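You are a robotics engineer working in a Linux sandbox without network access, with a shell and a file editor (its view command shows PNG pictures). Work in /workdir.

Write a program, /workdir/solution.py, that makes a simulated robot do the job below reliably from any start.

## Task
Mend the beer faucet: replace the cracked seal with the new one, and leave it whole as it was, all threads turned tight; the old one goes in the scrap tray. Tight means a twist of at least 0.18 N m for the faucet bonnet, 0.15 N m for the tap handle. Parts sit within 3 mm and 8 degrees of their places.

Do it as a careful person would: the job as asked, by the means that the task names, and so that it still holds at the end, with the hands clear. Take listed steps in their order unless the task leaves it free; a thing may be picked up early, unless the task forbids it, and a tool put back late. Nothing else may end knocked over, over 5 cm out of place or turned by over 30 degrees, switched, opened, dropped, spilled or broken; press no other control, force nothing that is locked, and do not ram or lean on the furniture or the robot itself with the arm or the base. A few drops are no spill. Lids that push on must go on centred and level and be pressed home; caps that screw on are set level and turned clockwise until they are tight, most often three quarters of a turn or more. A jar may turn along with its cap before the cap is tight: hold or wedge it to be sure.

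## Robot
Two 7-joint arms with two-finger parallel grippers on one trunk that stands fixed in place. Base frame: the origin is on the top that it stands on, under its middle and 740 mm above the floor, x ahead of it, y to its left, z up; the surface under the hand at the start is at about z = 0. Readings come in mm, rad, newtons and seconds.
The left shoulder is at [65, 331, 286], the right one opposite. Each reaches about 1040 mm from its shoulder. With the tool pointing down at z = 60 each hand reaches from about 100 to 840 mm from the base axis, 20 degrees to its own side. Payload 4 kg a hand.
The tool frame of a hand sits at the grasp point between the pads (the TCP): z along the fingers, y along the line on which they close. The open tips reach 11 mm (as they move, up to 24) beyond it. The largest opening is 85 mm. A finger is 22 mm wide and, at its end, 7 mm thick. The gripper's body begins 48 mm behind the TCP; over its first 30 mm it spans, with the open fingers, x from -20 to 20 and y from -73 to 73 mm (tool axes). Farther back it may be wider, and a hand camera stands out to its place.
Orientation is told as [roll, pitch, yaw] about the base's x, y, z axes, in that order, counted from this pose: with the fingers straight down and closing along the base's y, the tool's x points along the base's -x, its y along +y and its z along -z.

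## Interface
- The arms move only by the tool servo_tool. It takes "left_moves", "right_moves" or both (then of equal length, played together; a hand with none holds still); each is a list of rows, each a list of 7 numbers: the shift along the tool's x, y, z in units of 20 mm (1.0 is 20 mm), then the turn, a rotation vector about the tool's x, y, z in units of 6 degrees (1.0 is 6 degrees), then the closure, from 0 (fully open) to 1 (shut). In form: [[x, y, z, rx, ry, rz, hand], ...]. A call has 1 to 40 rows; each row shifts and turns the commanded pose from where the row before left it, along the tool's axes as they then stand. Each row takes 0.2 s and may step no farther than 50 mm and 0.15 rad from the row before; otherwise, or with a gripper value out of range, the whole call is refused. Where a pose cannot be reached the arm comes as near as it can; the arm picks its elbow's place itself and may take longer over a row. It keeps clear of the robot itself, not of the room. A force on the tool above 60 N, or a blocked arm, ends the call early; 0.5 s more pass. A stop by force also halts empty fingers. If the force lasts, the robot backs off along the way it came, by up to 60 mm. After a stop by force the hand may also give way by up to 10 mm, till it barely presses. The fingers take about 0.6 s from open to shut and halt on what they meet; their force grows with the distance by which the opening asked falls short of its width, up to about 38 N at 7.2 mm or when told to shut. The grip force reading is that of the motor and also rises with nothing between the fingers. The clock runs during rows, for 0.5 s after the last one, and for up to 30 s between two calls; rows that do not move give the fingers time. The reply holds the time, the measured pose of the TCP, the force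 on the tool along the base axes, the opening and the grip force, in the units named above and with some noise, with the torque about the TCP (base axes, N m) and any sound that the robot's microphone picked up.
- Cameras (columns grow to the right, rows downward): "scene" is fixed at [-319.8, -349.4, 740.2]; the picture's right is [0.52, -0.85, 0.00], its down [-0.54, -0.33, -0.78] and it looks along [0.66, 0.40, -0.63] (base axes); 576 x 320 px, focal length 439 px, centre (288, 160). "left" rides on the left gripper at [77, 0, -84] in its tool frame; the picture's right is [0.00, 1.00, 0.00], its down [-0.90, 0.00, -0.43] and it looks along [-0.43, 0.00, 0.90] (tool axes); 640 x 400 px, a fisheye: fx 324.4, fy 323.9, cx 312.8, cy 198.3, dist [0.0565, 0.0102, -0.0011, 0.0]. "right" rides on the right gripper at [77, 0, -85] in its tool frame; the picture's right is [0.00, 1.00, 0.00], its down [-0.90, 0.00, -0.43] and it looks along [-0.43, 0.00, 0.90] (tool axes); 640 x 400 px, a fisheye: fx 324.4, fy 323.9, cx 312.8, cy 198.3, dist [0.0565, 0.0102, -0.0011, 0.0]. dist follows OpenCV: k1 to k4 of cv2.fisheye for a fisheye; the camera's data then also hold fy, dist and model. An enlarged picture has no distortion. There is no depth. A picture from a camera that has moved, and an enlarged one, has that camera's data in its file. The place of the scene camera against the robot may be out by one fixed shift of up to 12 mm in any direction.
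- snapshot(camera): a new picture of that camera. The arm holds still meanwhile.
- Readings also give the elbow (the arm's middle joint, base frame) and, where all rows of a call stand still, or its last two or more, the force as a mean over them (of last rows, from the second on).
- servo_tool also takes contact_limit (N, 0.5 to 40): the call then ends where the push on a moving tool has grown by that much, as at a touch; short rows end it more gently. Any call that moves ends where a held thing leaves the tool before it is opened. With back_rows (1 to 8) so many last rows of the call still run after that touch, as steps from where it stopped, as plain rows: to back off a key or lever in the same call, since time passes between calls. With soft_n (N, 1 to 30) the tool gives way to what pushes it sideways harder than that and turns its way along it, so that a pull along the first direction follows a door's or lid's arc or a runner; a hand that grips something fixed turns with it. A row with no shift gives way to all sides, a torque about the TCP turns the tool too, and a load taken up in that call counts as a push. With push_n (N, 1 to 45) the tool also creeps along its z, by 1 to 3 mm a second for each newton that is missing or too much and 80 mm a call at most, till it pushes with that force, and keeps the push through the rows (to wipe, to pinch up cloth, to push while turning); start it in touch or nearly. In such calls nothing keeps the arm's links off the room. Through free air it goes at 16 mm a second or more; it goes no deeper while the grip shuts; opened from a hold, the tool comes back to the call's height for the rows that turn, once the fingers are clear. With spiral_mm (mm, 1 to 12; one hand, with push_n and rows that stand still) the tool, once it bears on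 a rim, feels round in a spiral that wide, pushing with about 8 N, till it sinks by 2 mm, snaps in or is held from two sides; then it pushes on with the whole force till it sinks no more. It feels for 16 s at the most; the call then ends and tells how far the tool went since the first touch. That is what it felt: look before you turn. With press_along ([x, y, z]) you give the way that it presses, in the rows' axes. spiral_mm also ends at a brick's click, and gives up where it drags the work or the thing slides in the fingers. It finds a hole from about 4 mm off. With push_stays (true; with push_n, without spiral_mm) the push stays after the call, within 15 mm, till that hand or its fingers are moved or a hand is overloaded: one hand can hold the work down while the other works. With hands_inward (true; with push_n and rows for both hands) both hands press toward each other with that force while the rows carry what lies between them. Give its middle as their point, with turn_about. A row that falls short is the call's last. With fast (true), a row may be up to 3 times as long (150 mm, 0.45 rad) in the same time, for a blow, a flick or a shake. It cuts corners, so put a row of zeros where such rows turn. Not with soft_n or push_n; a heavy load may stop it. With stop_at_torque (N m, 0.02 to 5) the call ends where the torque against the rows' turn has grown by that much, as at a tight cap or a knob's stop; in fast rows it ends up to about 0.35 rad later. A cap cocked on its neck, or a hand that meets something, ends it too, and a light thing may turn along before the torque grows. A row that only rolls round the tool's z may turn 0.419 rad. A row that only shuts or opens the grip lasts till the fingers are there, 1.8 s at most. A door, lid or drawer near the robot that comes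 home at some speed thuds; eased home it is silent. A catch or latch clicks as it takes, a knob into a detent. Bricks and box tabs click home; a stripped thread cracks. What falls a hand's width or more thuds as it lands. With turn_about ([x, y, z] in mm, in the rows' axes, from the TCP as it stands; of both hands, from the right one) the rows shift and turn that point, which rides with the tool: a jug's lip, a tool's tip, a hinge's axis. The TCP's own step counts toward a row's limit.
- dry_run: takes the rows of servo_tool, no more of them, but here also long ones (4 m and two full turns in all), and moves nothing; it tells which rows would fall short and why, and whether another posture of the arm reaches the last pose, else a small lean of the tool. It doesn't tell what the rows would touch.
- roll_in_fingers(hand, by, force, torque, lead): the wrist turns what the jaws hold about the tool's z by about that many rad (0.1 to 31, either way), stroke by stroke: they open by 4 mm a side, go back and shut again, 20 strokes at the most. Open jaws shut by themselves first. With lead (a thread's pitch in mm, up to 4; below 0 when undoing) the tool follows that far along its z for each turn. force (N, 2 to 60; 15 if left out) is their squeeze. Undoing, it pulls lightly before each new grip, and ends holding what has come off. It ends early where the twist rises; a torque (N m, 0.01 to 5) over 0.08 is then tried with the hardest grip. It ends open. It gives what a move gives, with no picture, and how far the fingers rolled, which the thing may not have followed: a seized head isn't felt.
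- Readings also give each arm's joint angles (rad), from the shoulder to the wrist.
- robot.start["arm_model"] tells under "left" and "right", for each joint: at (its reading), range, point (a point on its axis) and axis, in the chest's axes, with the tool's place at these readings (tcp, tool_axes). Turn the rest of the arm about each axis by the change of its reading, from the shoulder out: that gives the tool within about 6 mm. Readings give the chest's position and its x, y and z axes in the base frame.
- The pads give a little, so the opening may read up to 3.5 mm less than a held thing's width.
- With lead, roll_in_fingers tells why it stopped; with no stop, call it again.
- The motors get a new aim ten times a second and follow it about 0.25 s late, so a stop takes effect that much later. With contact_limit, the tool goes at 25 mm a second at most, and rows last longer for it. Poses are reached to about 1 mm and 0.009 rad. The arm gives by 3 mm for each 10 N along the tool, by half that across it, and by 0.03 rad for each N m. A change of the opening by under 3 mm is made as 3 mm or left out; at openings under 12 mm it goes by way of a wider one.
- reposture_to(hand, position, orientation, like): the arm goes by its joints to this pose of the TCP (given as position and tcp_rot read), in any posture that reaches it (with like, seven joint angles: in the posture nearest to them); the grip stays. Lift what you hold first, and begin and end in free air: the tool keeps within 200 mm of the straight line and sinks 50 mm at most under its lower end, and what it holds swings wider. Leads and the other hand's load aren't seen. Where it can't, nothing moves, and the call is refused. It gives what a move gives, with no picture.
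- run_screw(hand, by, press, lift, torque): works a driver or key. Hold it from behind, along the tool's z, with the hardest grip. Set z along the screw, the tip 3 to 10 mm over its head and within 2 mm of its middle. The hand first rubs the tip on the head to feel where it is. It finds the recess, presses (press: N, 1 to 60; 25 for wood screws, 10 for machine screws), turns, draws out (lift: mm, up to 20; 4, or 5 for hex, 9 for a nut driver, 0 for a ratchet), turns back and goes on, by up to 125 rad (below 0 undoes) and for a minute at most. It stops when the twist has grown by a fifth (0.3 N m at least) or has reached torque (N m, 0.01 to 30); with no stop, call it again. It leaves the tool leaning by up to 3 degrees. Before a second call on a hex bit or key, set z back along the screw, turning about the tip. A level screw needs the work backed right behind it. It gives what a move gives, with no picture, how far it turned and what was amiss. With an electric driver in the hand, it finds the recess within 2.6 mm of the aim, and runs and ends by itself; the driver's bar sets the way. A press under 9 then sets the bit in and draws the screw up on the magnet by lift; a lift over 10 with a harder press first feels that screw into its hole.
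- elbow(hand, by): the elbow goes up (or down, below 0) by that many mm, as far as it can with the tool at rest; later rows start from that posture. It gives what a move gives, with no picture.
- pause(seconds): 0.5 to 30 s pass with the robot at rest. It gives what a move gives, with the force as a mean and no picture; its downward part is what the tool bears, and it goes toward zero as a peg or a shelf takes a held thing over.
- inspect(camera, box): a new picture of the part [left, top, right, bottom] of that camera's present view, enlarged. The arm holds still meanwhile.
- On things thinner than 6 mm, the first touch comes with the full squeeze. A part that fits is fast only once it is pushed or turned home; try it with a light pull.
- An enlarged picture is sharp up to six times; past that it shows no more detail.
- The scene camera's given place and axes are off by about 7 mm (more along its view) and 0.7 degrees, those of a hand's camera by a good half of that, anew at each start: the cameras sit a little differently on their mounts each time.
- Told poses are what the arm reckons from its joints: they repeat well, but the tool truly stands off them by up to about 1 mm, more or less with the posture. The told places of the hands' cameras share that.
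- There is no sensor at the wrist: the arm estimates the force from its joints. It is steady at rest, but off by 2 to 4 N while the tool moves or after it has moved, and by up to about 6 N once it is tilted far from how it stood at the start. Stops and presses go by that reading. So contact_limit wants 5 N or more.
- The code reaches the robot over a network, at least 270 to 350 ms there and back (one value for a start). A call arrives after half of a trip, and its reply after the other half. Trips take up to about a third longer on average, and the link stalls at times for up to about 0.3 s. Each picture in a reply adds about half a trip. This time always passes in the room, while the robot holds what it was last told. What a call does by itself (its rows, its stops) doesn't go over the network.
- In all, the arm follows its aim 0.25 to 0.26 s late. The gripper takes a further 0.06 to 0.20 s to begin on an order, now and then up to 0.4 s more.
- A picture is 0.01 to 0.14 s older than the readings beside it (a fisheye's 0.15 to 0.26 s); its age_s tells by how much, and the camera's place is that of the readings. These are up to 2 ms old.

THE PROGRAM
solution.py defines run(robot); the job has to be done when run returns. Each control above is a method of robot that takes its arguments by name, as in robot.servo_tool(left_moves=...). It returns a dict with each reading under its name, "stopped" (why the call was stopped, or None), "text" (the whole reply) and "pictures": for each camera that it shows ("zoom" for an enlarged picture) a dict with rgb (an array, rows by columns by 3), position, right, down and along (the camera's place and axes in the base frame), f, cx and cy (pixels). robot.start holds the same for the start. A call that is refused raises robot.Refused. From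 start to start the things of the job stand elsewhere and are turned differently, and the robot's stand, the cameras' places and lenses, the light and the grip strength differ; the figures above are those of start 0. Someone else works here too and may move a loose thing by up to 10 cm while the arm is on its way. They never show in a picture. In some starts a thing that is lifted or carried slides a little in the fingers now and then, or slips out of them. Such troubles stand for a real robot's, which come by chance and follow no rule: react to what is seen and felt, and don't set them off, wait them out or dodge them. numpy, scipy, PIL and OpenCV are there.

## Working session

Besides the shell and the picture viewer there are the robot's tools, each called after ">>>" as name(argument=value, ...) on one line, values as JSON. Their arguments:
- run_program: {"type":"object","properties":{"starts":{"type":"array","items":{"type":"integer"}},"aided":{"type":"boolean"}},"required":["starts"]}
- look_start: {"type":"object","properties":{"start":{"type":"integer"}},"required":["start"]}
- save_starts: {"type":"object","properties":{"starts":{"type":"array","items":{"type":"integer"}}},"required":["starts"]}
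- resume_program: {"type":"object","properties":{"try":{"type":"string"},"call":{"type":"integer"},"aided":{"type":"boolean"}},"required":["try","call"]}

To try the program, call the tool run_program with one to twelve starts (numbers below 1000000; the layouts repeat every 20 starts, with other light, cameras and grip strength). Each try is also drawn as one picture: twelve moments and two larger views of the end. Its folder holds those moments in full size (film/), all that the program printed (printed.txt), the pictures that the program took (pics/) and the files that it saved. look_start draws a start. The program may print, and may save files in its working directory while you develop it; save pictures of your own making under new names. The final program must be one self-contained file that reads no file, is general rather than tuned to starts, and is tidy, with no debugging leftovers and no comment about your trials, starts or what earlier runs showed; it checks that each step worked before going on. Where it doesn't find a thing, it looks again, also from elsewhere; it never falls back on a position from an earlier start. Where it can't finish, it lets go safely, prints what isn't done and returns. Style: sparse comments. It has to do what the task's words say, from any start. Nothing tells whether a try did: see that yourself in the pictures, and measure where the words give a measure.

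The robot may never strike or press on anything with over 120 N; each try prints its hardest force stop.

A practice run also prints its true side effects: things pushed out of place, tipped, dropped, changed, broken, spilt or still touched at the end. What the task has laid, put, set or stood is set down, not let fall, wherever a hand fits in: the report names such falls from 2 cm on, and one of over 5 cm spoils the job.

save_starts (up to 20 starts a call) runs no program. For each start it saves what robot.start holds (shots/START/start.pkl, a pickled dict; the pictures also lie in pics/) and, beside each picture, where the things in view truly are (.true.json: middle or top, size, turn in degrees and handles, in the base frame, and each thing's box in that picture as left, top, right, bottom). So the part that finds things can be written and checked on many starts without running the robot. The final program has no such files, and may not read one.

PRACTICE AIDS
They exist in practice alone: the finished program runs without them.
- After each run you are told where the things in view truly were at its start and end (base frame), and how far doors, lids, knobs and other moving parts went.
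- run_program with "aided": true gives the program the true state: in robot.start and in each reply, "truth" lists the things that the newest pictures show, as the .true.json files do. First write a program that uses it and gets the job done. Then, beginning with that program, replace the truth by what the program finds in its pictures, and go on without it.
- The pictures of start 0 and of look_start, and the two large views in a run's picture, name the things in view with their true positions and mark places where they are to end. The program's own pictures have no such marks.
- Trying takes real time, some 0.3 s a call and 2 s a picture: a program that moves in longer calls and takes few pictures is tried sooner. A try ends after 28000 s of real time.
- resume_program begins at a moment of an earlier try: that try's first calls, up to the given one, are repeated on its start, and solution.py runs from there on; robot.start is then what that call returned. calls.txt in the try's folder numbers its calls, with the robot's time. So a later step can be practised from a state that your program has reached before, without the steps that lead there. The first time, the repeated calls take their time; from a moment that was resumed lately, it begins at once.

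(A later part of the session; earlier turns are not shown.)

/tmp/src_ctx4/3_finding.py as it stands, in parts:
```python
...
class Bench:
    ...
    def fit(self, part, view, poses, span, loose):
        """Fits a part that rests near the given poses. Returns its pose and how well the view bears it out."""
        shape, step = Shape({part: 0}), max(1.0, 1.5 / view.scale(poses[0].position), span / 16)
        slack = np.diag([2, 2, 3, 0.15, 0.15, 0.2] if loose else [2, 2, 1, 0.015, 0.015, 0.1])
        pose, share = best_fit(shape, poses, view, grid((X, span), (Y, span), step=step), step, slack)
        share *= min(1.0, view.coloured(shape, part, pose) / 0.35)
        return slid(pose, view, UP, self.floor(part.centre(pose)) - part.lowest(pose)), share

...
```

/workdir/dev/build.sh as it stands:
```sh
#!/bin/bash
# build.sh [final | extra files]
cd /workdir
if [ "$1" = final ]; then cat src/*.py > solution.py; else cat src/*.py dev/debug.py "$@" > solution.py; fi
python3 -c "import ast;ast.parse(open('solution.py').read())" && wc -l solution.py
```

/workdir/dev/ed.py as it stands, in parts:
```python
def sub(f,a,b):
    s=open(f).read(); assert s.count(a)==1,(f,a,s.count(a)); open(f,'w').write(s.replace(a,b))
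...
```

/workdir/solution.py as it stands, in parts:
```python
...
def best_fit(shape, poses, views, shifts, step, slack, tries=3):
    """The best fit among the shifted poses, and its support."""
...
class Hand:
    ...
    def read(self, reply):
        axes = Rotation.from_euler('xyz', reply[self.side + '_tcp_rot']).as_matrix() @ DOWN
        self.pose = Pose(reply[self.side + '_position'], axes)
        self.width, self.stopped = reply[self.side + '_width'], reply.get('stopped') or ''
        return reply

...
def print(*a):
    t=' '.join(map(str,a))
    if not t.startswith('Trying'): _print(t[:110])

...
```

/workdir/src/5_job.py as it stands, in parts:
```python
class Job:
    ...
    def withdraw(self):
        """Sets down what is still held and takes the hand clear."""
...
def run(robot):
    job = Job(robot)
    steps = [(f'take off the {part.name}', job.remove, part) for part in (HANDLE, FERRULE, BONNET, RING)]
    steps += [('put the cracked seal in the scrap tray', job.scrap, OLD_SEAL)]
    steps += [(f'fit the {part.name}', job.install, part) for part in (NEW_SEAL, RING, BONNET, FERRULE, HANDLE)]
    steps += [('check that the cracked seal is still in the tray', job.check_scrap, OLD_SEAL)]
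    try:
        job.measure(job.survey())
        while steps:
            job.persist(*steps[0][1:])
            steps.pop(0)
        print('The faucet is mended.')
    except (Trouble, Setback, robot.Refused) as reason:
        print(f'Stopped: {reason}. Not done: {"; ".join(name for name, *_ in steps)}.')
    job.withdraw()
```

```bash
cd /workdir; cat src/2_vision.py src/3_finding.py
```

```text
class View:
    def __init__(self, picture, hand):
        self.hand, self.rgb = hand, picture['rgb']
        self.tool, self.width = hand.pose, hand.width
        self.told = Pose(picture['position'], np.c_[picture['right'], picture['down'], picture['along']])
        self.focal = np.array([picture['f'], picture.get('fy', picture['f'])])
        self.centre = np.array([picture['cx'], picture['cy']])
        self.bend = picture.get('dist')
        self.size = np.array(self.rgb.shape[1::-1])
        self.smooth = cv2.GaussianBlur(self.rgb.astype(np.float32), (0, 0), 0.9)
        self.tone = np.sqrt(self.smooth / 255 + 0.02)
        self.maps = {}

    @cached_property
    def tint(self):
        red, green, blue = np.moveaxis(np.log(self.smooth + 6), -1, 0)
        return np.dstack([red - green, blue - green, (red + green + blue) / 3])

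    def tints(self, points):
        return sample(self.tint, self.project(points.reshape(len(points), -1, 3))).reshape(points.shape)

    def matches(self, colour, points):
        return colour(*np.moveaxis(self.tints(points) - self.hand.table, -1, 0)) & self.shows(points)

    def coloured(self, shape, part, pose):
        """The share of the part's visible surface that has the part's colour."""
        points, area = shape.faces(pose.local(self.camera().position), part)
        if not len(points):
            return 0.0
        return area @ self.matches(part.colour, pose(points)) / (area @ self.shows(pose(points)) + 1e-6)

    def camera(self, mount=None):
        mount = self.hand.mount if mount is None else mount
        return self.told.moved((mount.reshape(2, 3) @ self.tool.axes.T).ravel())

    def project(self, points, mount=None):
        p = self.camera(mount).local(points)
        if self.bend is None:
            return self.centre + self.focal * p[..., :2] / np.maximum(p[..., 2:], 1e-3)
        r = np.linalg.norm(p[..., :2], axis=-1, keepdims=True) + 1e-9
        t = np.arctan2(r, p[..., 2:])
        return self.centre + self.focal * p[..., :2] / r * t * np.polyval([*self.bend[::-1], 1.0], t * t)

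    def scale(self, point):
        return self.focal[0] / np.linalg.norm(point - self.told.position)

    def shows(self, points, margin=3):
        pixels = self.project(points)
        inside = np.all((pixels > margin) & (pixels < self.size - 1 - margin), -1)
        return inside & ~self.behind_fingers(points)

    def behind_fingers(self, points):
        eye, p = self.tool.local(self.camera().position), self.tool.local(points)
        hidden = np.zeros(p.shape[:-1], bool)
        for x in (12.0, 0.0, -12.0):
            t = (eye[0] - x) / np.maximum(eye[0] - p[..., 0], 1e-3)
            y, z = np.abs(eye[1] + t * (p[..., 1] - eye[1])), eye[2] + t * (p[..., 2] - eye[2])
            inner = (self.width / 2 - 1.2) * np.minimum((z + 70) / 45, 1)
            hidden |= (t < 1.02) & (z < TIP + 1) & (y > inner) & (y < self.width / 2 + 16 + np.maximum(-z, 0))
        return hidden

    def outline(self, shape, pose, spacing):
        points, ways = shape.edges(pose.local(self.camera().position), spacing)
        seen = self.shows(pose(points))
        points, ways = points[seen], ways[seen]
        pixels = self.project(pose(points))
        ahead = unit(self.project(pose(points + 0.05 * ways)) - pixels)
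        return points, pixels, ahead[:, ::-1] * [1, -1]

    def edge_map(self, shrink):
        """How clearly an edge lies at each pixel, for eight directions of its normal."""
        if shrink not in self.maps:
            tone = cv2.resize(self.tone, None, fx=1 / shrink, fy=1 / shrink, interpolation=cv2.INTER_AREA)
            dx, dy = (cv2.Sobel(tone, -1, *d, scale=0.25) for d in ((1, 0), (0, 1)))
            power = np.sum(dx * dx + dy * dy, 2) + 1e-9
            layers = []
            for a in np.arange(8) * np.pi / 8:
                part = np.sum((dx * np.cos(a) + dy * np.sin(a)) ** 2, 2)
                layer = (part / (part + 0.05 ** 2) * (part / power) ** 4).astype(np.float32)
                layers.append(np.pad((cv2.dilate(layer, np.ones((3, 3))) + layer) / 2, 1))
            self.maps[shrink] = np.array(layers)
        return self.maps[shrink]

    def scores(self, shape, pose, shifts, step):
        """How well the shape's edges are borne out, for each shift of the pose."""
        points, _, normals = self.outline(shape, pose, 2.0)
        if len(points) < 12:
            return np.zeros(len(shifts))
        shrink = max(1, int(0.55 * step * self.scale(pose.position) + 0.5))
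        layers = self.edge_map(shrink)
        direction = np.rint(np.arctan2(normals[:, 1], normals[:, 0]) * 8 / np.pi).astype(int) % 8
        pixels = (self.project(pose(points) + shifts[:, None]) + 0.5) / shrink + 1
        pixels = np.clip(pixels, 0, np.array(layers.shape[:0:-1]) - 1).astype(int)
        return layers[direction, pixels[..., 1], pixels[..., 0]].mean(1)

    def support(self, shape, pose):
        """The share of the shape's outline that has a clear edge of the same direction right under it."""
        points, pixels, normals = self.outline(shape, pose, 0.8)
        if len(points) < 10:
            return 0.0
        steps = np.linspace(-1, 1, 5)[:, None] * max(0.3 * self.scale(pose.position), 1.0)
        out, aside = 1.5 * normals[:, None], normals[:, None, ::-1] * [1.5, -1.5]
        line = pixels[:, None] + steps * normals[:, None]

        def change(middle, half):
            return sample(self.tone, middle + half) - sample(self.tone, middle - half)

        across = np.linalg.norm(sum(change(line + k * aside, out) for k in (-1, 0, 1)) / 3, axis=2)
        clear = np.clip((across - 1.5 * np.linalg.norm(change(line, aside), axis=2)) / 0.03 - 0.5, 0, 1).max(1)
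        whole = len(shape.edges(pose.local(self.camera().position), 0.8)[0])
        return clear.sum() / max(len(points), 0.5 * whole)

    def nearest_edges(self, pixels, normals, reach):
        steps = np.arange(-np.ceil(reach) - 1.5, np.ceil(reach) + 2, 0.5)
        line = pixels[:, None] + steps[:, None] * normals[:, None]
        aside = normals[:, None, ::-1] * [1.5, -1.5]
        tone = sum(sample(self.tone, line + k * aside) for k in (-1, 0, 1)) / 3
        slope = np.linalg.norm(tone[:, 2:] - tone[:, :-2], axis=2)
        left, mid, right, steps = slope[:, :-2], slope[:, 1:-1], slope[:, 2:], steps[2:-2]
        peak = (mid >= left) & (mid > right)
        weight = peak * mid / (mid + 0.03) * np.exp(-(steps / reach) ** 2)
        best = np.arange(len(pixels)), weight.argmax(1)
        offset = steps[best[1]] + 0.25 * (right - left)[best] / np.maximum((2 * mid - left - right)[best], 1e-6)
        return offset, np.clip(peak[best] * mid[best] / 0.02 - 0.3, 0, 1)


def sample(image, pixels):
    pixels = pixels.astype(np.float32)
    return cv2.remap(image, pixels[..., 0], pixels[..., 1], cv2.INTER_LINEAR, borderMode=cv2.BORDER_REPLICATE)


def support(shape, pose, views):
    """How well the views bear the pose out. Of several, the worst is left out, as something may be in its way."""
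    return np.mean(sorted(view.support(shape, pose) for view in views)[len(views) > 2:])


def refine(shape, pose, views, slack, mount_slack=np.zeros((0, 6)), first_reach=1.6):
    """Fits the shape's edges to the views. Returns the pose and the camera's mount."""
    n, start = len(slack), views[0].hand.mount
    guess = np.zeros(n + len(mount_slack))

    def state(x):
        return pose.moved(x[:n] @ slack), start + x[n:] @ mount_slack

    def gaps(x):
        now, mount = state(x)
        return np.concatenate([np.sum((view.project(now(points), mount) - found) * normals, 1)
                               for view, points, found, normals in pairs])

    for reach in np.geomspace(first_reach, 0.4, 3 + int(first_reach)):
        now, mount = state(guess)
        pairs, weights, spread = [], [], []
        for view in views:
            points, _, normals = view.outline(shape, now, 1.2)
            if len(points) < 10:
                continue
            pixels, scale = view.project(now(points), mount), view.scale(now.position)
            offset, weight = view.nearest_edges(pixels, normals, max(reach * scale, 2.0))
            pairs.append((view, points, pixels + offset[:, None] * normals, normals))
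            weights.append(weight)
            spread.append(np.full(len(points), max(0.3 * reach * scale, 0.6)))
        if not pairs:
            break
        weights, spread = np.concatenate(weights), np.concatenate(spread)
        for _ in range(4):
            gap = gaps(guess)
            slopes = np.array([gaps(guess + step) - gap for step in np.eye(len(guess)) * 1e-3]) * 1e3
            trust = weights / (spread ** 2 + gap ** 2) / (1 + (gap / spread) ** 2)
            guess -= np.linalg.solve(slopes * trust @ slopes.T + np.eye(len(guess)), slopes * trust @ gap + guess)
    return state(guess)


def best_fit(shape, poses, views, shifts, step, slack, tries=3):
    """The best fit among the shifted poses, and its support."""
    found = []
    for pose in poses:
        score = sum(view.scores(shape, pose, shifts, step) for view in views)
        for _ in range(tries):
            i = score.argmax()
            found.append((score[i], Pose(pose.position + shifts[i], pose.axes)))
            score[np.linalg.norm(shifts - shifts[i], axis=1) < 2.5 * step] = 0
    found.sort(key=lambda item: -item[0])
    fits = [refine(shape, pose, views, slack, first_reach=max(step, 1.6))[0] for _, pose in found[:tries]]
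    return max(((pose, support(shape, pose, views)) for pose in fits), key=lambda fit: fit[1])


CELL = 3.0
CELLS = np.dstack(np.meshgrid(np.arange(-150, 700, CELL), np.arange(-520, 520, CELL), [0.0], indexing='ij'))


def table_colour(views):
    points = at([250, 0], 0) + grid((X, 150), (Y, 250), step=10)
    return np.median(np.vstack([view.tints(points)[view.shows(points)] for view in views]), 0)


def peaks(score, count, gap):
    """The table points at the highest hills of a map."""
    top = (score == ndimage.maximum_filter(score, int(2 * gap / CELL) + 1)) & (score > 0.02)
    return CELLS[top][np.argsort(-score[top])[:count]]


def handle_places(views):
    """Where something black and slim stands at the height of the tap handle, best first."""
    black, seen = 0.0, 0.0
    for view in views:
        for z in (115, 135, 155):
            black = black + view.matches(HANDLE.colour, CELLS + z * UP)
            seen = seen + view.shows(CELLS + z * UP)
    share = black / np.maximum(seen, 2.5 * len(views)) * (CELLS[..., 0] > 90)
    return peaks(ndimage.gaussian_filter(share, 6 / CELL) - ndimage.gaussian_filter(share, 20 / CELL), 3, 40)


def calibrate(place, close, wide):
    """Finds the faucet's axis and the true mount of the hand camera from views taken at several rolls."""
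    hand, shape = close[0].hand, Shape({part: part.seat for part in (BONNET, FERRULE, HANDLE)})
    poses, shifts = HANDLE.spun(Pose(place)), grid((X, 15), (Y, 15), (UP, 12), step=1.5)
    hand.mount = np.zeros(6)
    fits = [best_fit(shape, poses, [view], shifts, 1.5, np.diag([2, 2, 2, 0, 0, 0.15]))[0] for view in close]
    rows = np.vstack([np.c_[-view.tool.axes, X, Y] for view in close])
    solved = np.linalg.lstsq(rows, np.concatenate([fit.position for fit in fits]), rcond=None)[0]
    hand.mount[:3] = solved[:3]
    spin = np.angle(sum(np.exp(8j * np.arctan2(fit.axes[1, 0], fit.axes[0, 0])) for fit in fits)) / 8
    pose, hand.mount = refine(shape, Pose(at(solved[3:], 0), turned(spin)), close + wide,
                              np.diag([2, 2, 0.1, 0, 0, 0.05]), np.diag([3, 3, 3, 0.006, 0.006, 0.006]))
    return pose.position, support(shape, pose, close)


def faucet_pose(axis, views):
    poses = [Pose(at(axis, 0), turned(yaw)) for yaw in np.arange(0, 2 * np.pi, 0.03)]
    return max(poses, key=lambda pose: sum(view.scores(Plate(), pose, np.zeros((1, 3)), 3)[0] for view in views))


def tray_in(views):
    """The pose of the red tray's rim, or None."""
    points = CELLS + 22 * UP
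    red, seen = sum(view.matches(is_red, points) for view in views), sum(view.shows(points) for view in views)
    labels, count = ndimage.label(ndimage.binary_opening(red > 0.55 * seen, np.ones((2, 2))))
    for label in np.argsort(-np.bincount(labels.ravel())[1:])[:3] + 1:
        middle, size, angle = cv2.minAreaRect(CELLS[labels == label][:, :2].astype(np.float32))
        if np.all(np.abs(np.sort(size) - [85, 110]) < 14):
            return Pose(at(middle, 0), turned(np.radians(angle + (90 if size[0] < size[1] else 0))))
    return None


def hills(part, chart):
    """Brings out the patches of a map that are of the part's size."""
    fine, coarse = (ndimage.gaussian_filter(chart, k * part.radius / CELL) for k in (0.8, 2))
    return fine - coarse


def colour_map(part, views):
    return hills(part, np.mean([view.matches(part.colour, CELLS + 0.7 * part.radius * UP) for view in views], 0))


def change_map(part, before, after):
    """Where the table differs between two rounds of views from the same stances."""
    points, changed, seen = CELLS + 0.7 * part.radius * UP, 0.0, 0.0
    for old, new in zip(before, after):
        shown = old.shows(points) & new.shows(points)
        difference = (new.tints(points) - old.tints(points)) * [2, 2, 1]
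        difference -= np.median(difference[shown], 0)
        changed = changed + shown * np.clip(np.linalg.norm(difference, axis=-1) / 0.2 - 0.5, 0, 1)
        seen = seen + shown
    return hills(part, changed / np.maximum(seen, 2))


def laid(part, axes, place):
    """The pose in which the part has its middle over the place and its lowest point at the place's height."""
    pose = Pose(np.zeros(3), axes)
    return Pose(place - at(part.centre(pose), part.lowest(pose)), axes)


def resting(part, place):
    """The ways in which a part can rest, flat or against an edge: upright, on its side and, if that differs, reversed."""
    yaws = np.arange(24) * np.pi / 12
    upright, on_head = ([turned(spin, tilt) for spin in part.spins] + [turned(yaw, tilt + 0.27) for yaw in yaws[::3]]
                        for tilt in (0, np.pi))
    on_side = [turned(yaw, np.pi / 2 + tilt, np.pi / 8) for yaw in yaws for tilt in (-0.25, 0, 0.25)]
    for ways in (upright, on_side[:36], on_side[36:], on_head)[:2 if part.reversible else 4]:
        yield [laid(part, axes, at(place, 0)) for axes in ways]


def recognise(part, place, views):
    """The pose in which the views show the part near the place, however it lies, or None."""
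    shape, span, slack = Shape({part: 0}), 6 + part.height / 3, np.diag([2, 2, 2, 0.15, 0.15, 0.2])
    coarse = grid((X, span), (Y, span), (UP, 8), step=span / 6) + 6 * UP
    fine = grid((X, span / 4), (Y, span / 4), (UP, span / 4), step=span / 20)
    rough = [best_fit(shape, poses, views, coarse, span / 6, slack, 6)[0] for poses in resting(part, place)]
    pose, share = max((best_fit(shape, [pose], views, fine, span / 20, slack) for pose in rough), key=lambda fit: fit[1])
    coloured = np.mean([view.coloured(shape, part, pose) for view in views])
    return pose if share > 0.67 and coloured > 0.18 and part.lowest(pose) > -3 else None


def slid(pose, view, direction, by):
    """The pose moved `by` in the direction: along its line of sight, unless that runs nearly across the direction."""
    ray = unit(pose.position - view.camera().position)
    steep = ray @ direction
    shift = ray * by * steep / (0.9 * steep ** 2 + 0.1)
    return Pose(pose.position + shift + (by - shift @ direction) * direction, pose.axes)


def outside(points, pose, half, rounding, top):
    """The signed distance from a block with rounded corners that stands on the table."""
    beyond = np.abs(pose.local(points)[..., :2]) - half
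    flat = np.linalg.norm(np.maximum(beyond, 0), axis=-1) + np.minimum(beyond.max(-1), 0) - rounding
    return corner_distance(flat, points[..., 2] - top)


def corner_distance(flat, up):
    return np.hypot(np.maximum(flat, 0), np.maximum(up, 0)) + np.minimum(np.maximum(flat, up), 0)


def signed_distance(mask):
    return (ndimage.distance_transform_edt(~mask) - ndimage.distance_transform_edt(mask)) * CELL


class Bench:
    """What stands where: the faucet, the tray, the loose parts, and a flat map of all other things."""

    def __init__(self, views, faucet, tray, shoulders):
        self.faucet, self.tray, self.shoulders = faucet, tray, shoulders
        self.axis = faucet.position
        self.stack = [OLD_SEAL, RING, BONNET, FERRULE, HANDLE]
        self.loose = {}
        bare = np.any([view.matches(is_table, CELLS) for view in views], 0)
        self.taken = ~(bare | (outside(CELLS, *self.plate()) < 8) | (outside(CELLS, tray, (55, 42), 0, 22) < 10))
        self.chart()

    def chart(self):
        """Small footprints count as low things; wide ones, and what was not seen, as tall."""
        self.low = signed_distance(self.taken)
        self.tall = signed_distance(self.taken & (signed_distance(self.low < -60) < 90))

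    def mark(self, place, radius, taken):
        self.taken[apart(CELLS, place) < radius] = taken
        self.chart()

    def top(self):
        return HANDLE.seat + HANDLE.height if HANDLE in self.stack else STEM.height

    def plate(self):
        return self.faucet * Pose(18 * X), (60, 50), 0, 5

    def blocks(self, but):
        yield self.plate()
        for x, half, top in ((20, (57, 13), 60), (41, (20, 20), 68), (45.5, (4, 30), 70)):
            yield self.faucet * Pose(x * X), half, 0, top
        for bolt in ((-32, -40, 0), (-32, 40, 0), (68, -40, 0), (68, 40, 0)):
            yield self.faucet * Pose(bolt), (0, 0), 6, 9
        yield self.faucet, (0, 0), 15, self.top()
        for side in (-1, 1):
            yield self.tray * Pose(side * 53.5 * X), (1.5, 42.5), 0, 22
            yield self.tray * Pose(side * 41 * Y), (55, 1.5), 0, 22
        for post in (np.zeros(3), *self.shoulders):
            yield Pose(at(post, 0)), (0, 0), 55, 400
        for part, pose in self.loose.items():
            if part is not but:
                x, y, _ = pose.axes[:, 2] * part.height / 2
                flat = Pose(at(part.centre(pose), 0), turned(np.arctan2(y, x)))
                yield flat, (np.hypot(x, y), 0), part.radius, part.highest(pose)

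    def charted(self, chart, points):
        index = np.moveaxis((points - CELLS[0, 0])[..., :2], -1, 0) / CELL
        return ndimage.map_coordinates(chart, index, order=1, mode='nearest')

    def room(self, points, but=None, floor=0.0):
        """The distance of each point from the nearest thing that rises above the floor."""
        distances = [outside(points, *block) for block in self.blocks(but) if block[-1] > floor + 1]
        distances.append(corner_distance(self.charted(self.low, points), points[..., 2] - 24))
        distances.append(self.charted(self.tall, points) + points[..., 2] / 3)
        return np.min(distances, 0)

    def in_tray(self, point):
        return np.all(np.abs(self.tray.local(point)[:2]) < [50, 38])

    def free_spots(self, shoulder):
        """Places to set a part down, best first."""
        reach, near = apart(CELLS, shoulder), apart(CELLS, self.axis)
        awkward = sum(np.maximum(excess, 0) for excess in (310 - reach, reach - 620, 120 - CELLS[..., 0], 120 - near))
        room = np.minimum(self.room(CELLS), outside(CELLS, self.tray, (55, 42), 0, 100))
        return peaks((np.minimum(room, 55) - 0.4 * awkward - 0.06 * near + 100) * (room > 25), 4, 25)

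    def searchable(self):
        """The cells where a lost part may lie."""
        near = apart(CELLS, self.axis)
        cells = (self.tall > -15) & (near > 15) & (near < 420) & (CELLS[..., 0] > -40) & (apart(CELLS, 0 * X) > 50)
        for part, pose in self.loose.items():
            cells &= apart(CELLS, part.centre(pose)) > part.radius + 4
        return cells

    def open_air(self, place, shoulder):
        """Points near the place over which the hand has room to roll, nearest first."""
        cells = CELLS[::8, ::8].reshape(-1, 3) + (place - CELLS[0, 0]) % (8 * CELL) * (X + Y)
        free = (cells[:, 0] > 110) & (apart(cells, np.zeros(3)) > 175) & (apart(cells, shoulder) < 740)
        free &= self.charted(self.tall, cells) > 0
        for post in self.shoulders:
            free &= apart(cells, post) > 240
        return sorted(cells[free], key=lambda cell: apart(cell, place))[:25]
```

```bash
cd /workdir; cat dev/ed.py; cp -r src /tmp/src_ctx5; python3 - <<'E'
exec(open('dev/ed.py').read())
sub(F,'"""The ways in which a part can rest, flat or against an edge: upright, on its side and, if that differs, reversed."""','"""The ways in which a part can rest, flat or against an edge: upright, on its side, or reversed."""')
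sub(F,'''    pose, share = max((best_fit(shape, [pose], views, fine, span / 20, slack) for pose in rough), key=lambda fit: fit[1])
''','''    fits = [best_fit(shape, [pose], views, fine, span / 20, slack) for pose in rough]
    pose, share = max(fits, key=lambda fit: fit[1])
''')
sub(J,'''    job.withdraw()
''','''    try:
        job.withdraw()
    except robot.Refused as reason:
        print(f'The hand could not be taken clear: {reason}.')
''') if open(J).read().endswith('\n') else print('no newline')
E
tail -22 src/5_job.py; dev/build.sh final; grep -n -i "truth\|open(\|pickle\|debug\|start [0-9]" solution.py
```

```text
def sub(f,a,b):
    s=open(f).read(); assert s.count(a)==1,(f,a,s.count(a)); open(f,'w').write(s.replace(a,b))
def between(f,a,b,new):
    s=open(f).read(); i=s.index(a); j=s.index(b,i) if b else len(s); open(f,'w').write(s[:i]+new+s[j:])
A='src/0_head.py'; P='src/1_parts.py'; V='src/2_vision.py'; F='src/3_finding.py'; J='src/5_job.py'; H='src/4_hand.py'; D='dev/debug.py'
        here, yaw, lean = hand.stance
        hand.move((at(here, max(here[2], 260)), yaw, lean), (hand.rest, hand.mid_yaw(hand.rest), 0))


def run(robot):
    job = Job(robot)
    steps = [(f'take off the {part.name}', job.remove, part) for part in (HANDLE, FERRULE, BONNET, RING)]
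    steps += [('put the cracked seal in the scrap tray', job.scrap, OLD_SEAL)]
    steps += [(f'fit the {part.name}', job.install, part) for part in (NEW_SEAL, RING, BONNET, FERRULE, HANDLE)]
    steps += [('check that the cracked seal is still in the tray', job.check_scrap, OLD_SEAL)]
    try:
        job.measure(job.survey())
        while steps:
            job.persist(*steps[0][1:])
            steps.pop(0)
        print('The faucet is mended.')
    except (Trouble, Setback, robot.Refused) as reason:
        print(f'Stopped: {reason}. Not done: {"; ".join(name for name, *_ in steps)}.')
    try:
        job.withdraw()
    except robot.Refused as reason:
        print(f'The hand could not be taken clear: {reason}.')
1359 solution.py
```

>>> run_program(starts=[120,121,122,123,124,125])

```text
start 120: the program ran to its end; ended at 660 s after 274 calls; force stops 0; side effects: none; picture: runs/023_start120/film.png
truly, at the start (base frame, mm): new seal middle [149.0, -122.0, 5.0], turned 135.0 degrees; faucet bonnet middle [223.0, 40.0, 77.0], turned -90.0 degrees; tap handle middle [223.0, 40.0, 136.0], turned -90.0 degrees; scrap top [294.0, 171.0, 4.0], turned -88.0 degrees; faucet leaflet middle [518.0, 111.0, 133.0], turned -99.0 degrees; scrap tray middle [294.0, 171.0, 11.0], turned -88.0 degrees; long brown tile middle [328.0, 355.0, 6.0], turned -90.0 degrees; short white tile middle [195.0, 325.0, 6.0], turned 0.0 degrees; short black tile middle [270.0, 370.0, 6.0], turned -90.0 degrees; peg block middle [270.0, -150.0, 12.0], turned -90.0 degrees
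truly, at the end (base frame, mm): new seal middle [223.0, 39.0, 73.0], turned 107.0 degrees; friction ring middle [222.0, 41.0, 82.0], turned -78.0 degrees; brass ferrule middle [223.0, 40.0, 96.0], turned 142.0 degrees; faucet bonnet middle [223.0, 40.0, 77.0], turned -109.0 degrees; tap handle middle [223.0, 40.0, 136.0], turned -101.0 degrees; cracked seal middle [293.0, 169.0, 9.0], turned -30.0 degrees; scrap top [294.0, 171.0, 4.0], turned -88.0 degrees; mosaic sample middle [449.0, 640.0, 77.0], turned -90.0 degrees; square black tile middle [305.0, 455.0, 6.0], turned -90.0 degrees
The faucet is mended.

start 121: the program ran to its end; ended at 690 s after 281 calls; force stops 0; side effects: none; picture: runs/023_start121/film.png
truly, at the start (base frame, mm): new seal middle [231.0, -106.0, 5.0], turned 13.0 degrees; brass ferrule middle [173.0, -10.0, 96.0], turned -90.0 degrees; faucet bonnet middle [173.0, -10.0, 77.0], turned -90.0 degrees; tap handle middle [173.0, -10.0, 136.0], turned -90.0 degrees; scrap top [116.0, 172.0, 4.0], turned -91.0 degrees; faucet leaflet middle [504.0, 54.0, 133.0], turned -86.0 degrees; long brown tile middle [278.0, 305.0, 6.0], turned -90.0 degrees; short black tile middle [220.0, 320.0, 6.0], turned -90.0 degrees; short white tile middle [145.0, 275.0, 6.0], turned 0.0 degrees; scrap tray middle [116.0, 172.0, 11.0], turned -91.0 degrees; square black tile middle [255.0, 405.0, 6.0], turned -90.0 degrees; small teal tile middle [140.0, 334.0, 6.0], turned -90.0 degrees; peg block middle [220.0, -200.0, 12.0], turned -90.0 degrees
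truly, at the end (base frame, mm): new seal middle [173.0, -11.0, 73.0], turned 5.0 degrees; brass ferrule middle [172.0, -10.0, 96.0], turned 137.0 degrees; faucet bonnet middle [173.0, -10.0, 77.0], turned -110.0 degrees; tap handle middle [173.0, -10.0, 136.0], turned -102.0 degrees; cracked seal middle [118.0, 170.0, 9.0], turned -150.0 degrees; scrap top [116.0, 173.0, 4.0], turned -91.0 degrees; mosaic sample middle [399.0, 590.0, 77.0], turned -90.0 degrees
The faucet is mended.

start 122: the program ran to its end; ended at 669 s after 293 calls; force stops 0; side effects: none; picture: runs/023_start122/film.png
truly, at the start (base frame, mm): new seal middle [403.0, 67.0, 5.0], turned 86.0 degrees; brass ferrule middle [340.0, 77.0, 96.0], turned -180.0 degrees; faucet bonnet middle [340.0, 77.0, 77.0], turned -180.0 degrees; tap handle middle [340.0, 77.0, 136.0], turned -180.0 degrees; scrap top [506.0, 88.0, 4.0], turned -153.0 degrees; faucet leaflet middle [424.0, -208.0, 133.0], turned -172.0 degrees; scrap tray middle [506.0, 88.0, 11.0], turned -153.0 degrees; long brown tile middle [655.0, -28.0, 6.0], turned -180.0 degrees
truly, at the end (base frame, mm): new seal middle [340.0, 78.0, 73.0], turned 62.0 degrees; brass ferrule middle [340.0, 78.0, 96.0], turned 34.0 degrees; faucet bonnet middle [340.0, 77.0, 77.0], turned 160.0 degrees; tap handle middle [340.0, 77.0, 136.0], turned 177.0 degrees; cracked seal middle [503.0, 91.0, 9.0], turned -119.0 degrees; scrap top [506.0, 88.0, 4.0], turned -153.0 degrees; wiring chart middle [370.0, -506.0, 133.0], turned 0.0 degrees
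Trying again: the new seal had to be gripped anew.
The faucet is mended.

start 123: the program ran to its end; ended at 624 s after 276 calls; force stops 0; side effects: none; picture: runs/023_start123/film.png
truly, at the start (base frame, mm): new seal middle [71.0, -187.0, 5.0], turned -29.0 degrees; brass ferrule middle [223.0, -160.0, 96.0], turned -90.0 degrees; faucet bonnet middle [223.0, -160.0, 77.0], turned -90.0 degrees; tap handle middle [223.0, -160.0, 136.0], turned -90.0 degrees; scrap top [157.0, -5.0, 4.0], turned -94.0 degrees; faucet leaflet middle [555.0, -183.0, 133.0], turned -89.0 degrees; peg block middle [270.0, -350.0, 12.0], turned -90.0 degrees
truly, at the end (base frame, mm): new seal middle [223.0, -161.0, 73.0], turned -136.0 degrees; friction ring middle [224.0, -159.0, 82.0], turned -95.0 degrees; brass ferrule middle [223.0, -160.0, 96.0], turned 131.0 degrees; faucet bonnet middle [223.0, -160.0, 77.0], turned -108.0 degrees; tap handle middle [223.0, -160.0, 136.0], turned -108.0 degrees; cracked seal middle [158.0, -8.0, 9.0], turned -19.0 degrees; scrap top [157.0, -5.0, 4.0], turned -94.0 degrees; mosaic sample middle [449.0, 440.0, 77.0], turned -90.0 degrees
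The faucet is mended.

start 124: the program ran to its end; ended at 701 s after 306 calls; force stops 0; side effects: none; picture: runs/023_start124/film.png
truly, at the start (base frame, mm): new seal middle [51.0, -183.0, 5.0], turned 143.0 degrees; brass ferrule middle [223.0, -160.0, 96.0], turned -90.0 degrees; faucet bonnet middle [223.0, -160.0, 77.0], turned -90.0 degrees; tap handle middle [223.0, -160.0, 136.0], turned -90.0 degrees; scrap top [130.0, -40.0, 4.0], turned -65.0 degrees; faucet leaflet middle [517.0, -121.0, 133.0], turned -94.0 degrees; long brown tile middle [328.0, 155.0, 6.0], turned -90.0 degrees
truly, at the end (base frame, mm): new seal middle [224.0, -160.0, 73.0], turned -89.0 degrees; friction ring middle [222.0, -160.0, 82.0], turned -93.0 degrees; brass ferrule middle [223.0, -159.0, 96.0], turned 132.0 degrees; faucet bonnet middle [223.0, -160.0, 77.0], turned -113.0 degrees; tap handle middle [223.0, -160.0, 136.0], turned -115.0 degrees; cracked seal middle [132.0, -41.0, 9.0], turned 6.0 degrees; scrap top [130.0, -41.0, 4.0], turned -65.0 degrees; mosaic sample middle [449.0, 440.0, 77.0], turned -90.0 degrees; laying grid middle [235.0, 440.0, 8.0], turned -90.0 degrees
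Trying again: the new seal is not as it was last seen.
The faucet is mended.

start 125: the program ran to its end; ended at 671 s after 316 calls; force stops 0; side effects: none; picture: runs/023_start125/film.png
truly, at the start (base frame, mm): new seal middle [14.0, -157.0, 5.0], turned 169.0 degrees; brass ferrule middle [223.0, -160.0, 96.0], turned -90.0 degrees; faucet bonnet middle [223.0, -160.0, 77.0], turned -90.0 degrees; tap handle middle [223.0, -160.0, 136.0], turned -90.0 degrees; scrap top [116.0, -54.0, 4.0], turned -100.0 degrees; faucet leaflet middle [535.0, -113.0, 133.0], turned -101.0 degrees; peg block middle [270.0, -350.0, 12.0], turned -90.0 degrees
truly, at the end (base frame, mm): new seal middle [223.0, -161.0, 73.0], turned -169.0 degrees; brass ferrule middle [222.0, -160.0, 96.0], turned 132.0 degrees; faucet bonnet middle [223.0, -160.0, 77.0], turned -108.0 degrees; tap handle middle [223.0, -160.0, 136.0], turned -105.0 degrees; cracked seal middle [120.0, -55.0, 9.0], turned -41.0 degrees; scrap top [116.0, -54.0, 4.0], turned -100.0 degrees; mosaic sample middle [449.0, 440.0, 77.0], turned -90.0 degrees
The faucet is mended.
```

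```bash
cd /workdir; ls runs/023_start120 runs/023_start120/film; grep -n "roll_in" runs/023_start120/calls.txt | head
```

```text
runs/023_start120:
calls.txt
film
film.png
pics
printed.txt
solution.py

runs/023_start120/film:
00_0s.png
01_31s.png
02_63s.png
03_94s.png
04_126s.png
05_167s.png
06_220s.png
07_273s.png
08_341s.png
09_430s.png
10_548s.png
11_660s.png
212:212 492.8 s roll_in_fingers
259:259 632.8 s roll_in_fingers
```

View /workdir/runs/023_start120/film.png

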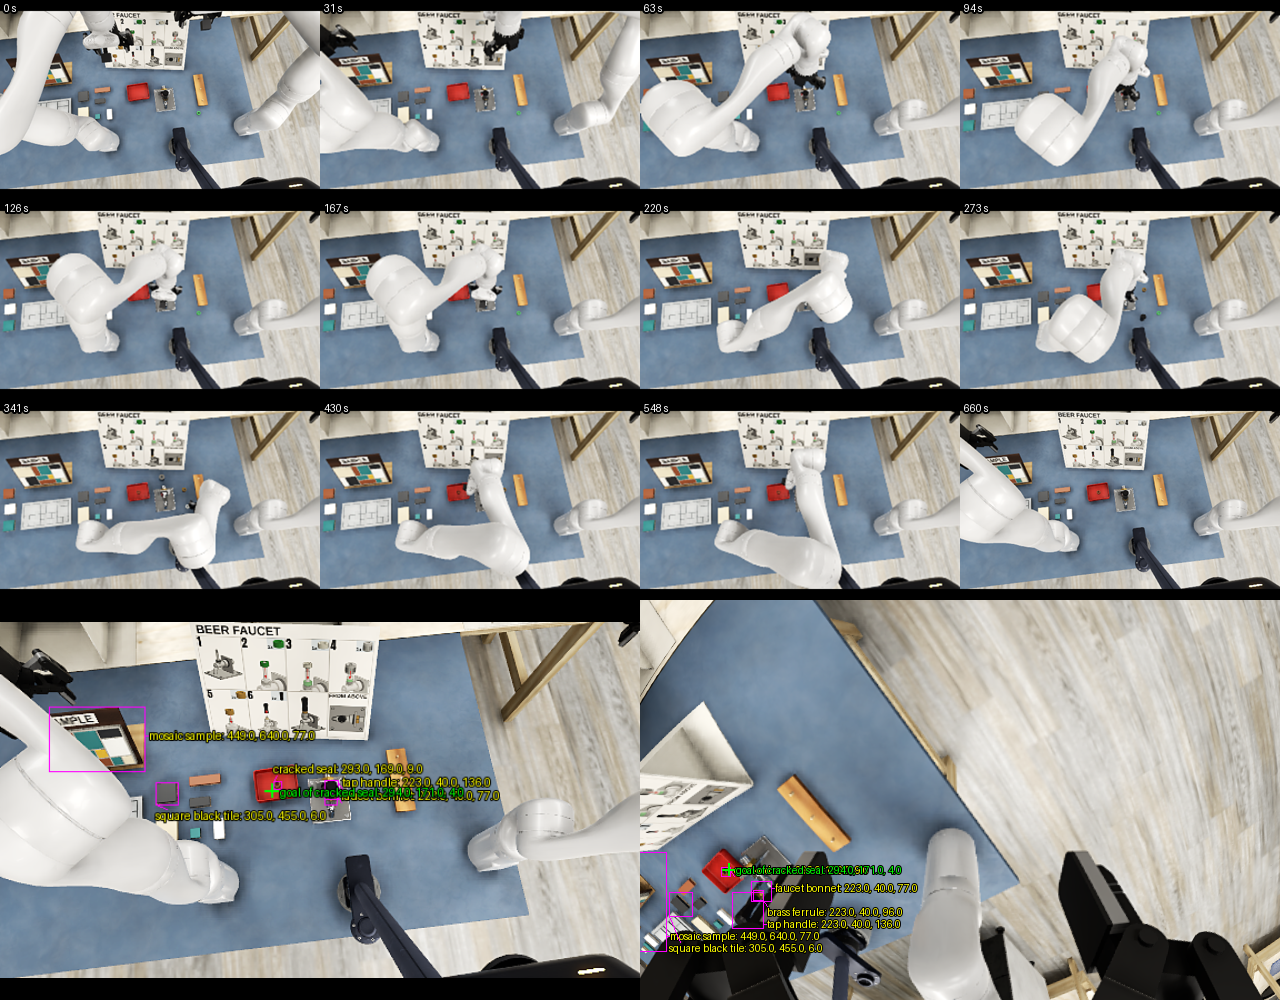

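```bash
cd /workdir; cat dev/debug.py; cat dev/lg.py; ls runs | tr '\n' ' '; cat dev/exp_drop.py | head -50
```

```text
# ---- development wrapper (never in the final program)
import pickle, sys, time, traceback
TN={'handle':'tap handle','ferrule':'brass ferrule','bonnet':'faucet bonnet','friction ring':'friction ring','cracked seal':'cracked seal','new seal':'new seal'}
class Spy:
    def __init__(s,robot):
        s.robot,s.start,s.Refused=robot,robot.start,robot.Refused; s.truth={}; s.t=0; s.data=[]; s.lines=[]; s.n={}; s.note(robot.start); s.job=None
    def note(s,r):
        for t in r.get('truth') or []: s.truth[t['name']]=t
        s.t=r.get('time_s',s.t)
    def log(s,*a): s.lines.append('%6.1f '%s.t+' '.join(str(x) for x in a))
    def __getattr__(s,name):
        def call(**k):
            s.n[name]=s.n.get(name,0)+1
            if sum(s.n.values())>2500: raise RuntimeError('too many calls')
            try: r=getattr(s.robot,name)(**k)
            except s.Refused as e: s.log('REFUSED',name,str(e)[:200]); raise
            s.note(r)
            if name=='dry_run':
                if 'every row is in reach' not in r['text']: s.log('  dry',r['text'][:150].replace('\n',' '))
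                return r
            x=[l[:110] for l in r['text'].split('\n') if l.startswith('heard')]
            if r.get('stopped') and "row's line" not in r['stopped']: x.append(r['stopped'][:130])
            if x: s.log('  !',name,where(2),x)
            if 'spiral_mm' in k: s.log('  spiral',[l[:160] for l in r['text'].split('\n') if not l.startswith(('left','right','chest','time_s','stops so'))])
            if name in ('snapshot','inspect'):
                pic=r['pictures']['zoom' if name=='inspect' else k['camera']]; H=[h for h in s.job.hands if h.side==k['camera']][0]
                s.data.append(dict(tag=where(3),side=H.side,pic={a:(v if a!='rgb' else cv2.imencode('.png',v)[1]) for a,v in pic.items()},p=H.pose.position.copy(),R=H.pose.axes.copy(),w=H.width,truth=dict(s.truth),t=s.t,mount=H.mount.copy(),table=H.table,grip=s.job.held and (s.job.grip.position,s.job.grip.axes)))
            return r
        return call
def where(k):
    f=sys._getframe(k); names=[]; part=''
    while f and len(names)<3:
        if f.f_code.co_name not in ('wrapped','call','play','look','persist','run','_run','<lambda>'): names.append(f.f_code.co_name)
        if not part and isinstance(f.f_locals.get('part'),Part): part=f.f_locals['part'].name
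        f=f.f_back
    return ' '.join(names[:2]+[part])
def brief(v):
    if isinstance(v,Part): return v.name
    if isinstance(v,Pose): return 'P(%s z%s)'%(v.position.round(1),v.axes[:,2].round(2))
    if isinstance(v,(tuple,list)): return '('+', '.join(brief(x) for x in v[:5])+')'
    if isinstance(v,np.ndarray): return str(v.round(1)) if v.size<7 else 'arr'
    if isinstance(v,(float,np.floating)): return '%.2f'%v
    return str(v) if v is None or isinstance(v,(int,bool,str,np.bool_)) else '.'
def spy_on(owner,name,spy,args=True):
    inner=owner[name] if isinstance(owner,dict) else getattr(owner,name)
    def wrapped(*a,**k):
        try: r=inner(*a,**k)
        except (Setback,Trouble) as e:
            if not getattr(e,'told',0) and sys._getframe(1).f_code.co_name!='grasp_cost': spy.log('SETBACK',name,e); e.told=1
            raise
        x=''
        if name=='choose' and sys._getframe(1).f_code.co_name=='grasp_cost': return r
        job=spy.job; parts=[p for p in a if isinstance(p,Part)] or ([job.held] if job.held else [])
        if name=='straighten': x=brief(job.hand.pose)
        if name in ('measure_grip','hold','take_off') and job.held: x='grip '+brief(job.grip)+' w%.1f at %s'%(job.hand.width,brief(job.held.centre(job.hand.pose*job.grip)))
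        if name in ('examine','study') and r: x='c'+brief(parts[0].centre(r))
        if name in ('put_on','descend','release'): x='tcp '+brief(job.hand.pose.position)
        if name=='study': x+=' at '+brief(a[2])
        if name=='calibrate': x=str(job.hand.mount.round(3))+job.hand.side
        if parts and name in ('examine','study','on_stem','measure_grip','hold') and TN[parts[0].name] in spy.truth: t=spy.truth[TN[parts[0].name]]; x+=' true %s t%s'%(t['centre'],t['tilt'])
        spy.log(name,parts[0].name if parts else '','->',brief(r if name!='best_fit' else r[::-1]) if r is not None else '',x,'#%d'%(len(spy.data)-1))
        return r
    if isinstance(owner,dict): owner[name]=wrapped
    else: setattr(owner,name,wrapped)
_run=run
def run(robot):
    np.set_printoptions(suppress=True,linewidth=200)
    spy=Spy(robot); init=Job.__init__
    def born(job,r): spy.job=job; init(job,r)
    Job.__init__=born
    for n in 'straighten survey effort measure examine study find on_stem measure_grip looks_like hold pick descend release set_down park take_off put_on screw_on remove scrap install find_tray check_scrap'.split(): spy_on(Job,n,spy)
    spy_on(Hand,'feels_tight',spy); spy_on(Job,'choose',spy); spy_on(globals(),'recognise',spy); spy_on(globals(),'calibrate',spy); spy_on(globals(),'best_fit',spy)
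    try: globals().get('EXPERIMENT',_run)(spy)
    except Exception: spy.log(traceback.format_exc()); print(traceback.format_exc()[-600:])
    finally:
        spy.log(spy.n,'cpu %.0f'%time.process_time()); open('log.txt','w').write('\n'.join(spy.lines)+'\n'); pickle.dump(spy.data,open('data.pkl','wb'))
_print=print
def print(*a):
    t=' '.join(map(str,a))
    if not t.startswith('Trying'): _print(t[:110])
import sys,re
# lg.py run t0 t1 [max]
t0,t1=float(sys.argv[2]),float(sys.argv[3]); N=int(sys.argv[4]) if len(sys.argv)>4 else 40; fits=[]; n=0; dry=0
for l in open(f'runs/{sys.argv[1]}/log.txt'):
    w=l.split()
    if len(w)<2 or not re.match(r'[\d.]+$',w[0]) or not t0<=float(w[0])<=t1: continue
    if w[1]=='best_fit': fits.append(re.search(r'-> \(([\d.]+)',l).group(1)); continue
    if w[1]=='dry': dry+=1; continue
    if w[1] in ('recognise','find','looks_like','release','pick','park') and 'False' not in l: continue
    l=re.sub(r'\s+',' ',l); l=re.sub(r'(examine|study)(.*?)-> P\(\[.*?\] ',r'\1\2',l).replace('.0,',',').replace('.0]',']').replace('[ ','[').replace(' ]',']')
    print(l[:170],' '.join(fits[-4:]),f'dry{dry}' if dry else ''); fits=[]; dry=0; n+=1
    if n>=N: break
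002_start0 003_start0 004_start0 005_start0 006_start0 007_start0 008_start0 009_start0 010_start0 011_start0 012_start14 012_start16 012_start3 012_start5 013_start1 013_start3 014_start10 014_start11 014_start12 014_start13 014_start15 014_start17 014_start2 014_start4 014_start6 014_start7 014_start8 014_start9 015_start0 016_start0 016_start12 016_start14 016_start16 016_start2 016_start5 017_start17 017_start18 017_start19 017_start2 017_start3 017_start8 018_start17 018_start18 018_start19 018_start2 018_start3 018_start8 019_start17 019_start18 019_start19 019_start2 019_start3 019_start8 020_start13 020_start17 020_start2 020_start4 020_start6 020_start8 021_start10 021_start13 021_start2 021_start4 021_start8 022_start1 022_start12 022_start15 022_start5 022_start7 022_start9 023_start120 023_start121 023_start122 023_start123 023_start124 023_start125 
def EXPERIMENT(spy):
    rng=np.random.default_rng(int(abs(sum(spy.start['left_position']))*10)+SEED)
    moments=[(p,ph) for p in DROP for ph in (0,1) if not (p is OLD_SEAL and ph) and not (p is NEW_SEAL and not ph)]
    todo=[moments[i] for i in rng.choice(len(moments),NDROP,replace=False)]
    go=Job.go; state={'phase':0}; inst=Job.install
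    def install(job,part): state['phase']=1; return inst(job,part)
    def dropping(job,point,yaw,lean=0.0):
        key=(job.held,state['phase']); here,y0,l0=job.hand.stance
        if key in todo and apart(point,here)>50:
            todo.remove(key); f=rng.uniform(0.05,0.95); H=job.hand
            way=job.way_to(here+(point-here)*f,y0+(yaw-y0)*f,l0+(lean-l0)*f); way=way[:2] if len(way)>1 else [(at(here,job.cruise()),y0,l0)]
            rows=H.rows(way,40); H.set_jaws(H.width+6); rows+=H.rows([(H.aim.position,*H.stance[1:])],40); H.play(rows); H.jaws(0)
            spy.log('=== DROP',job.held.name,H.pose.position.round()); job.check_grip()
        return go(job,point,yaw,lean)
    Job.go=dropping; Job.install=install
    _run(spy)
```

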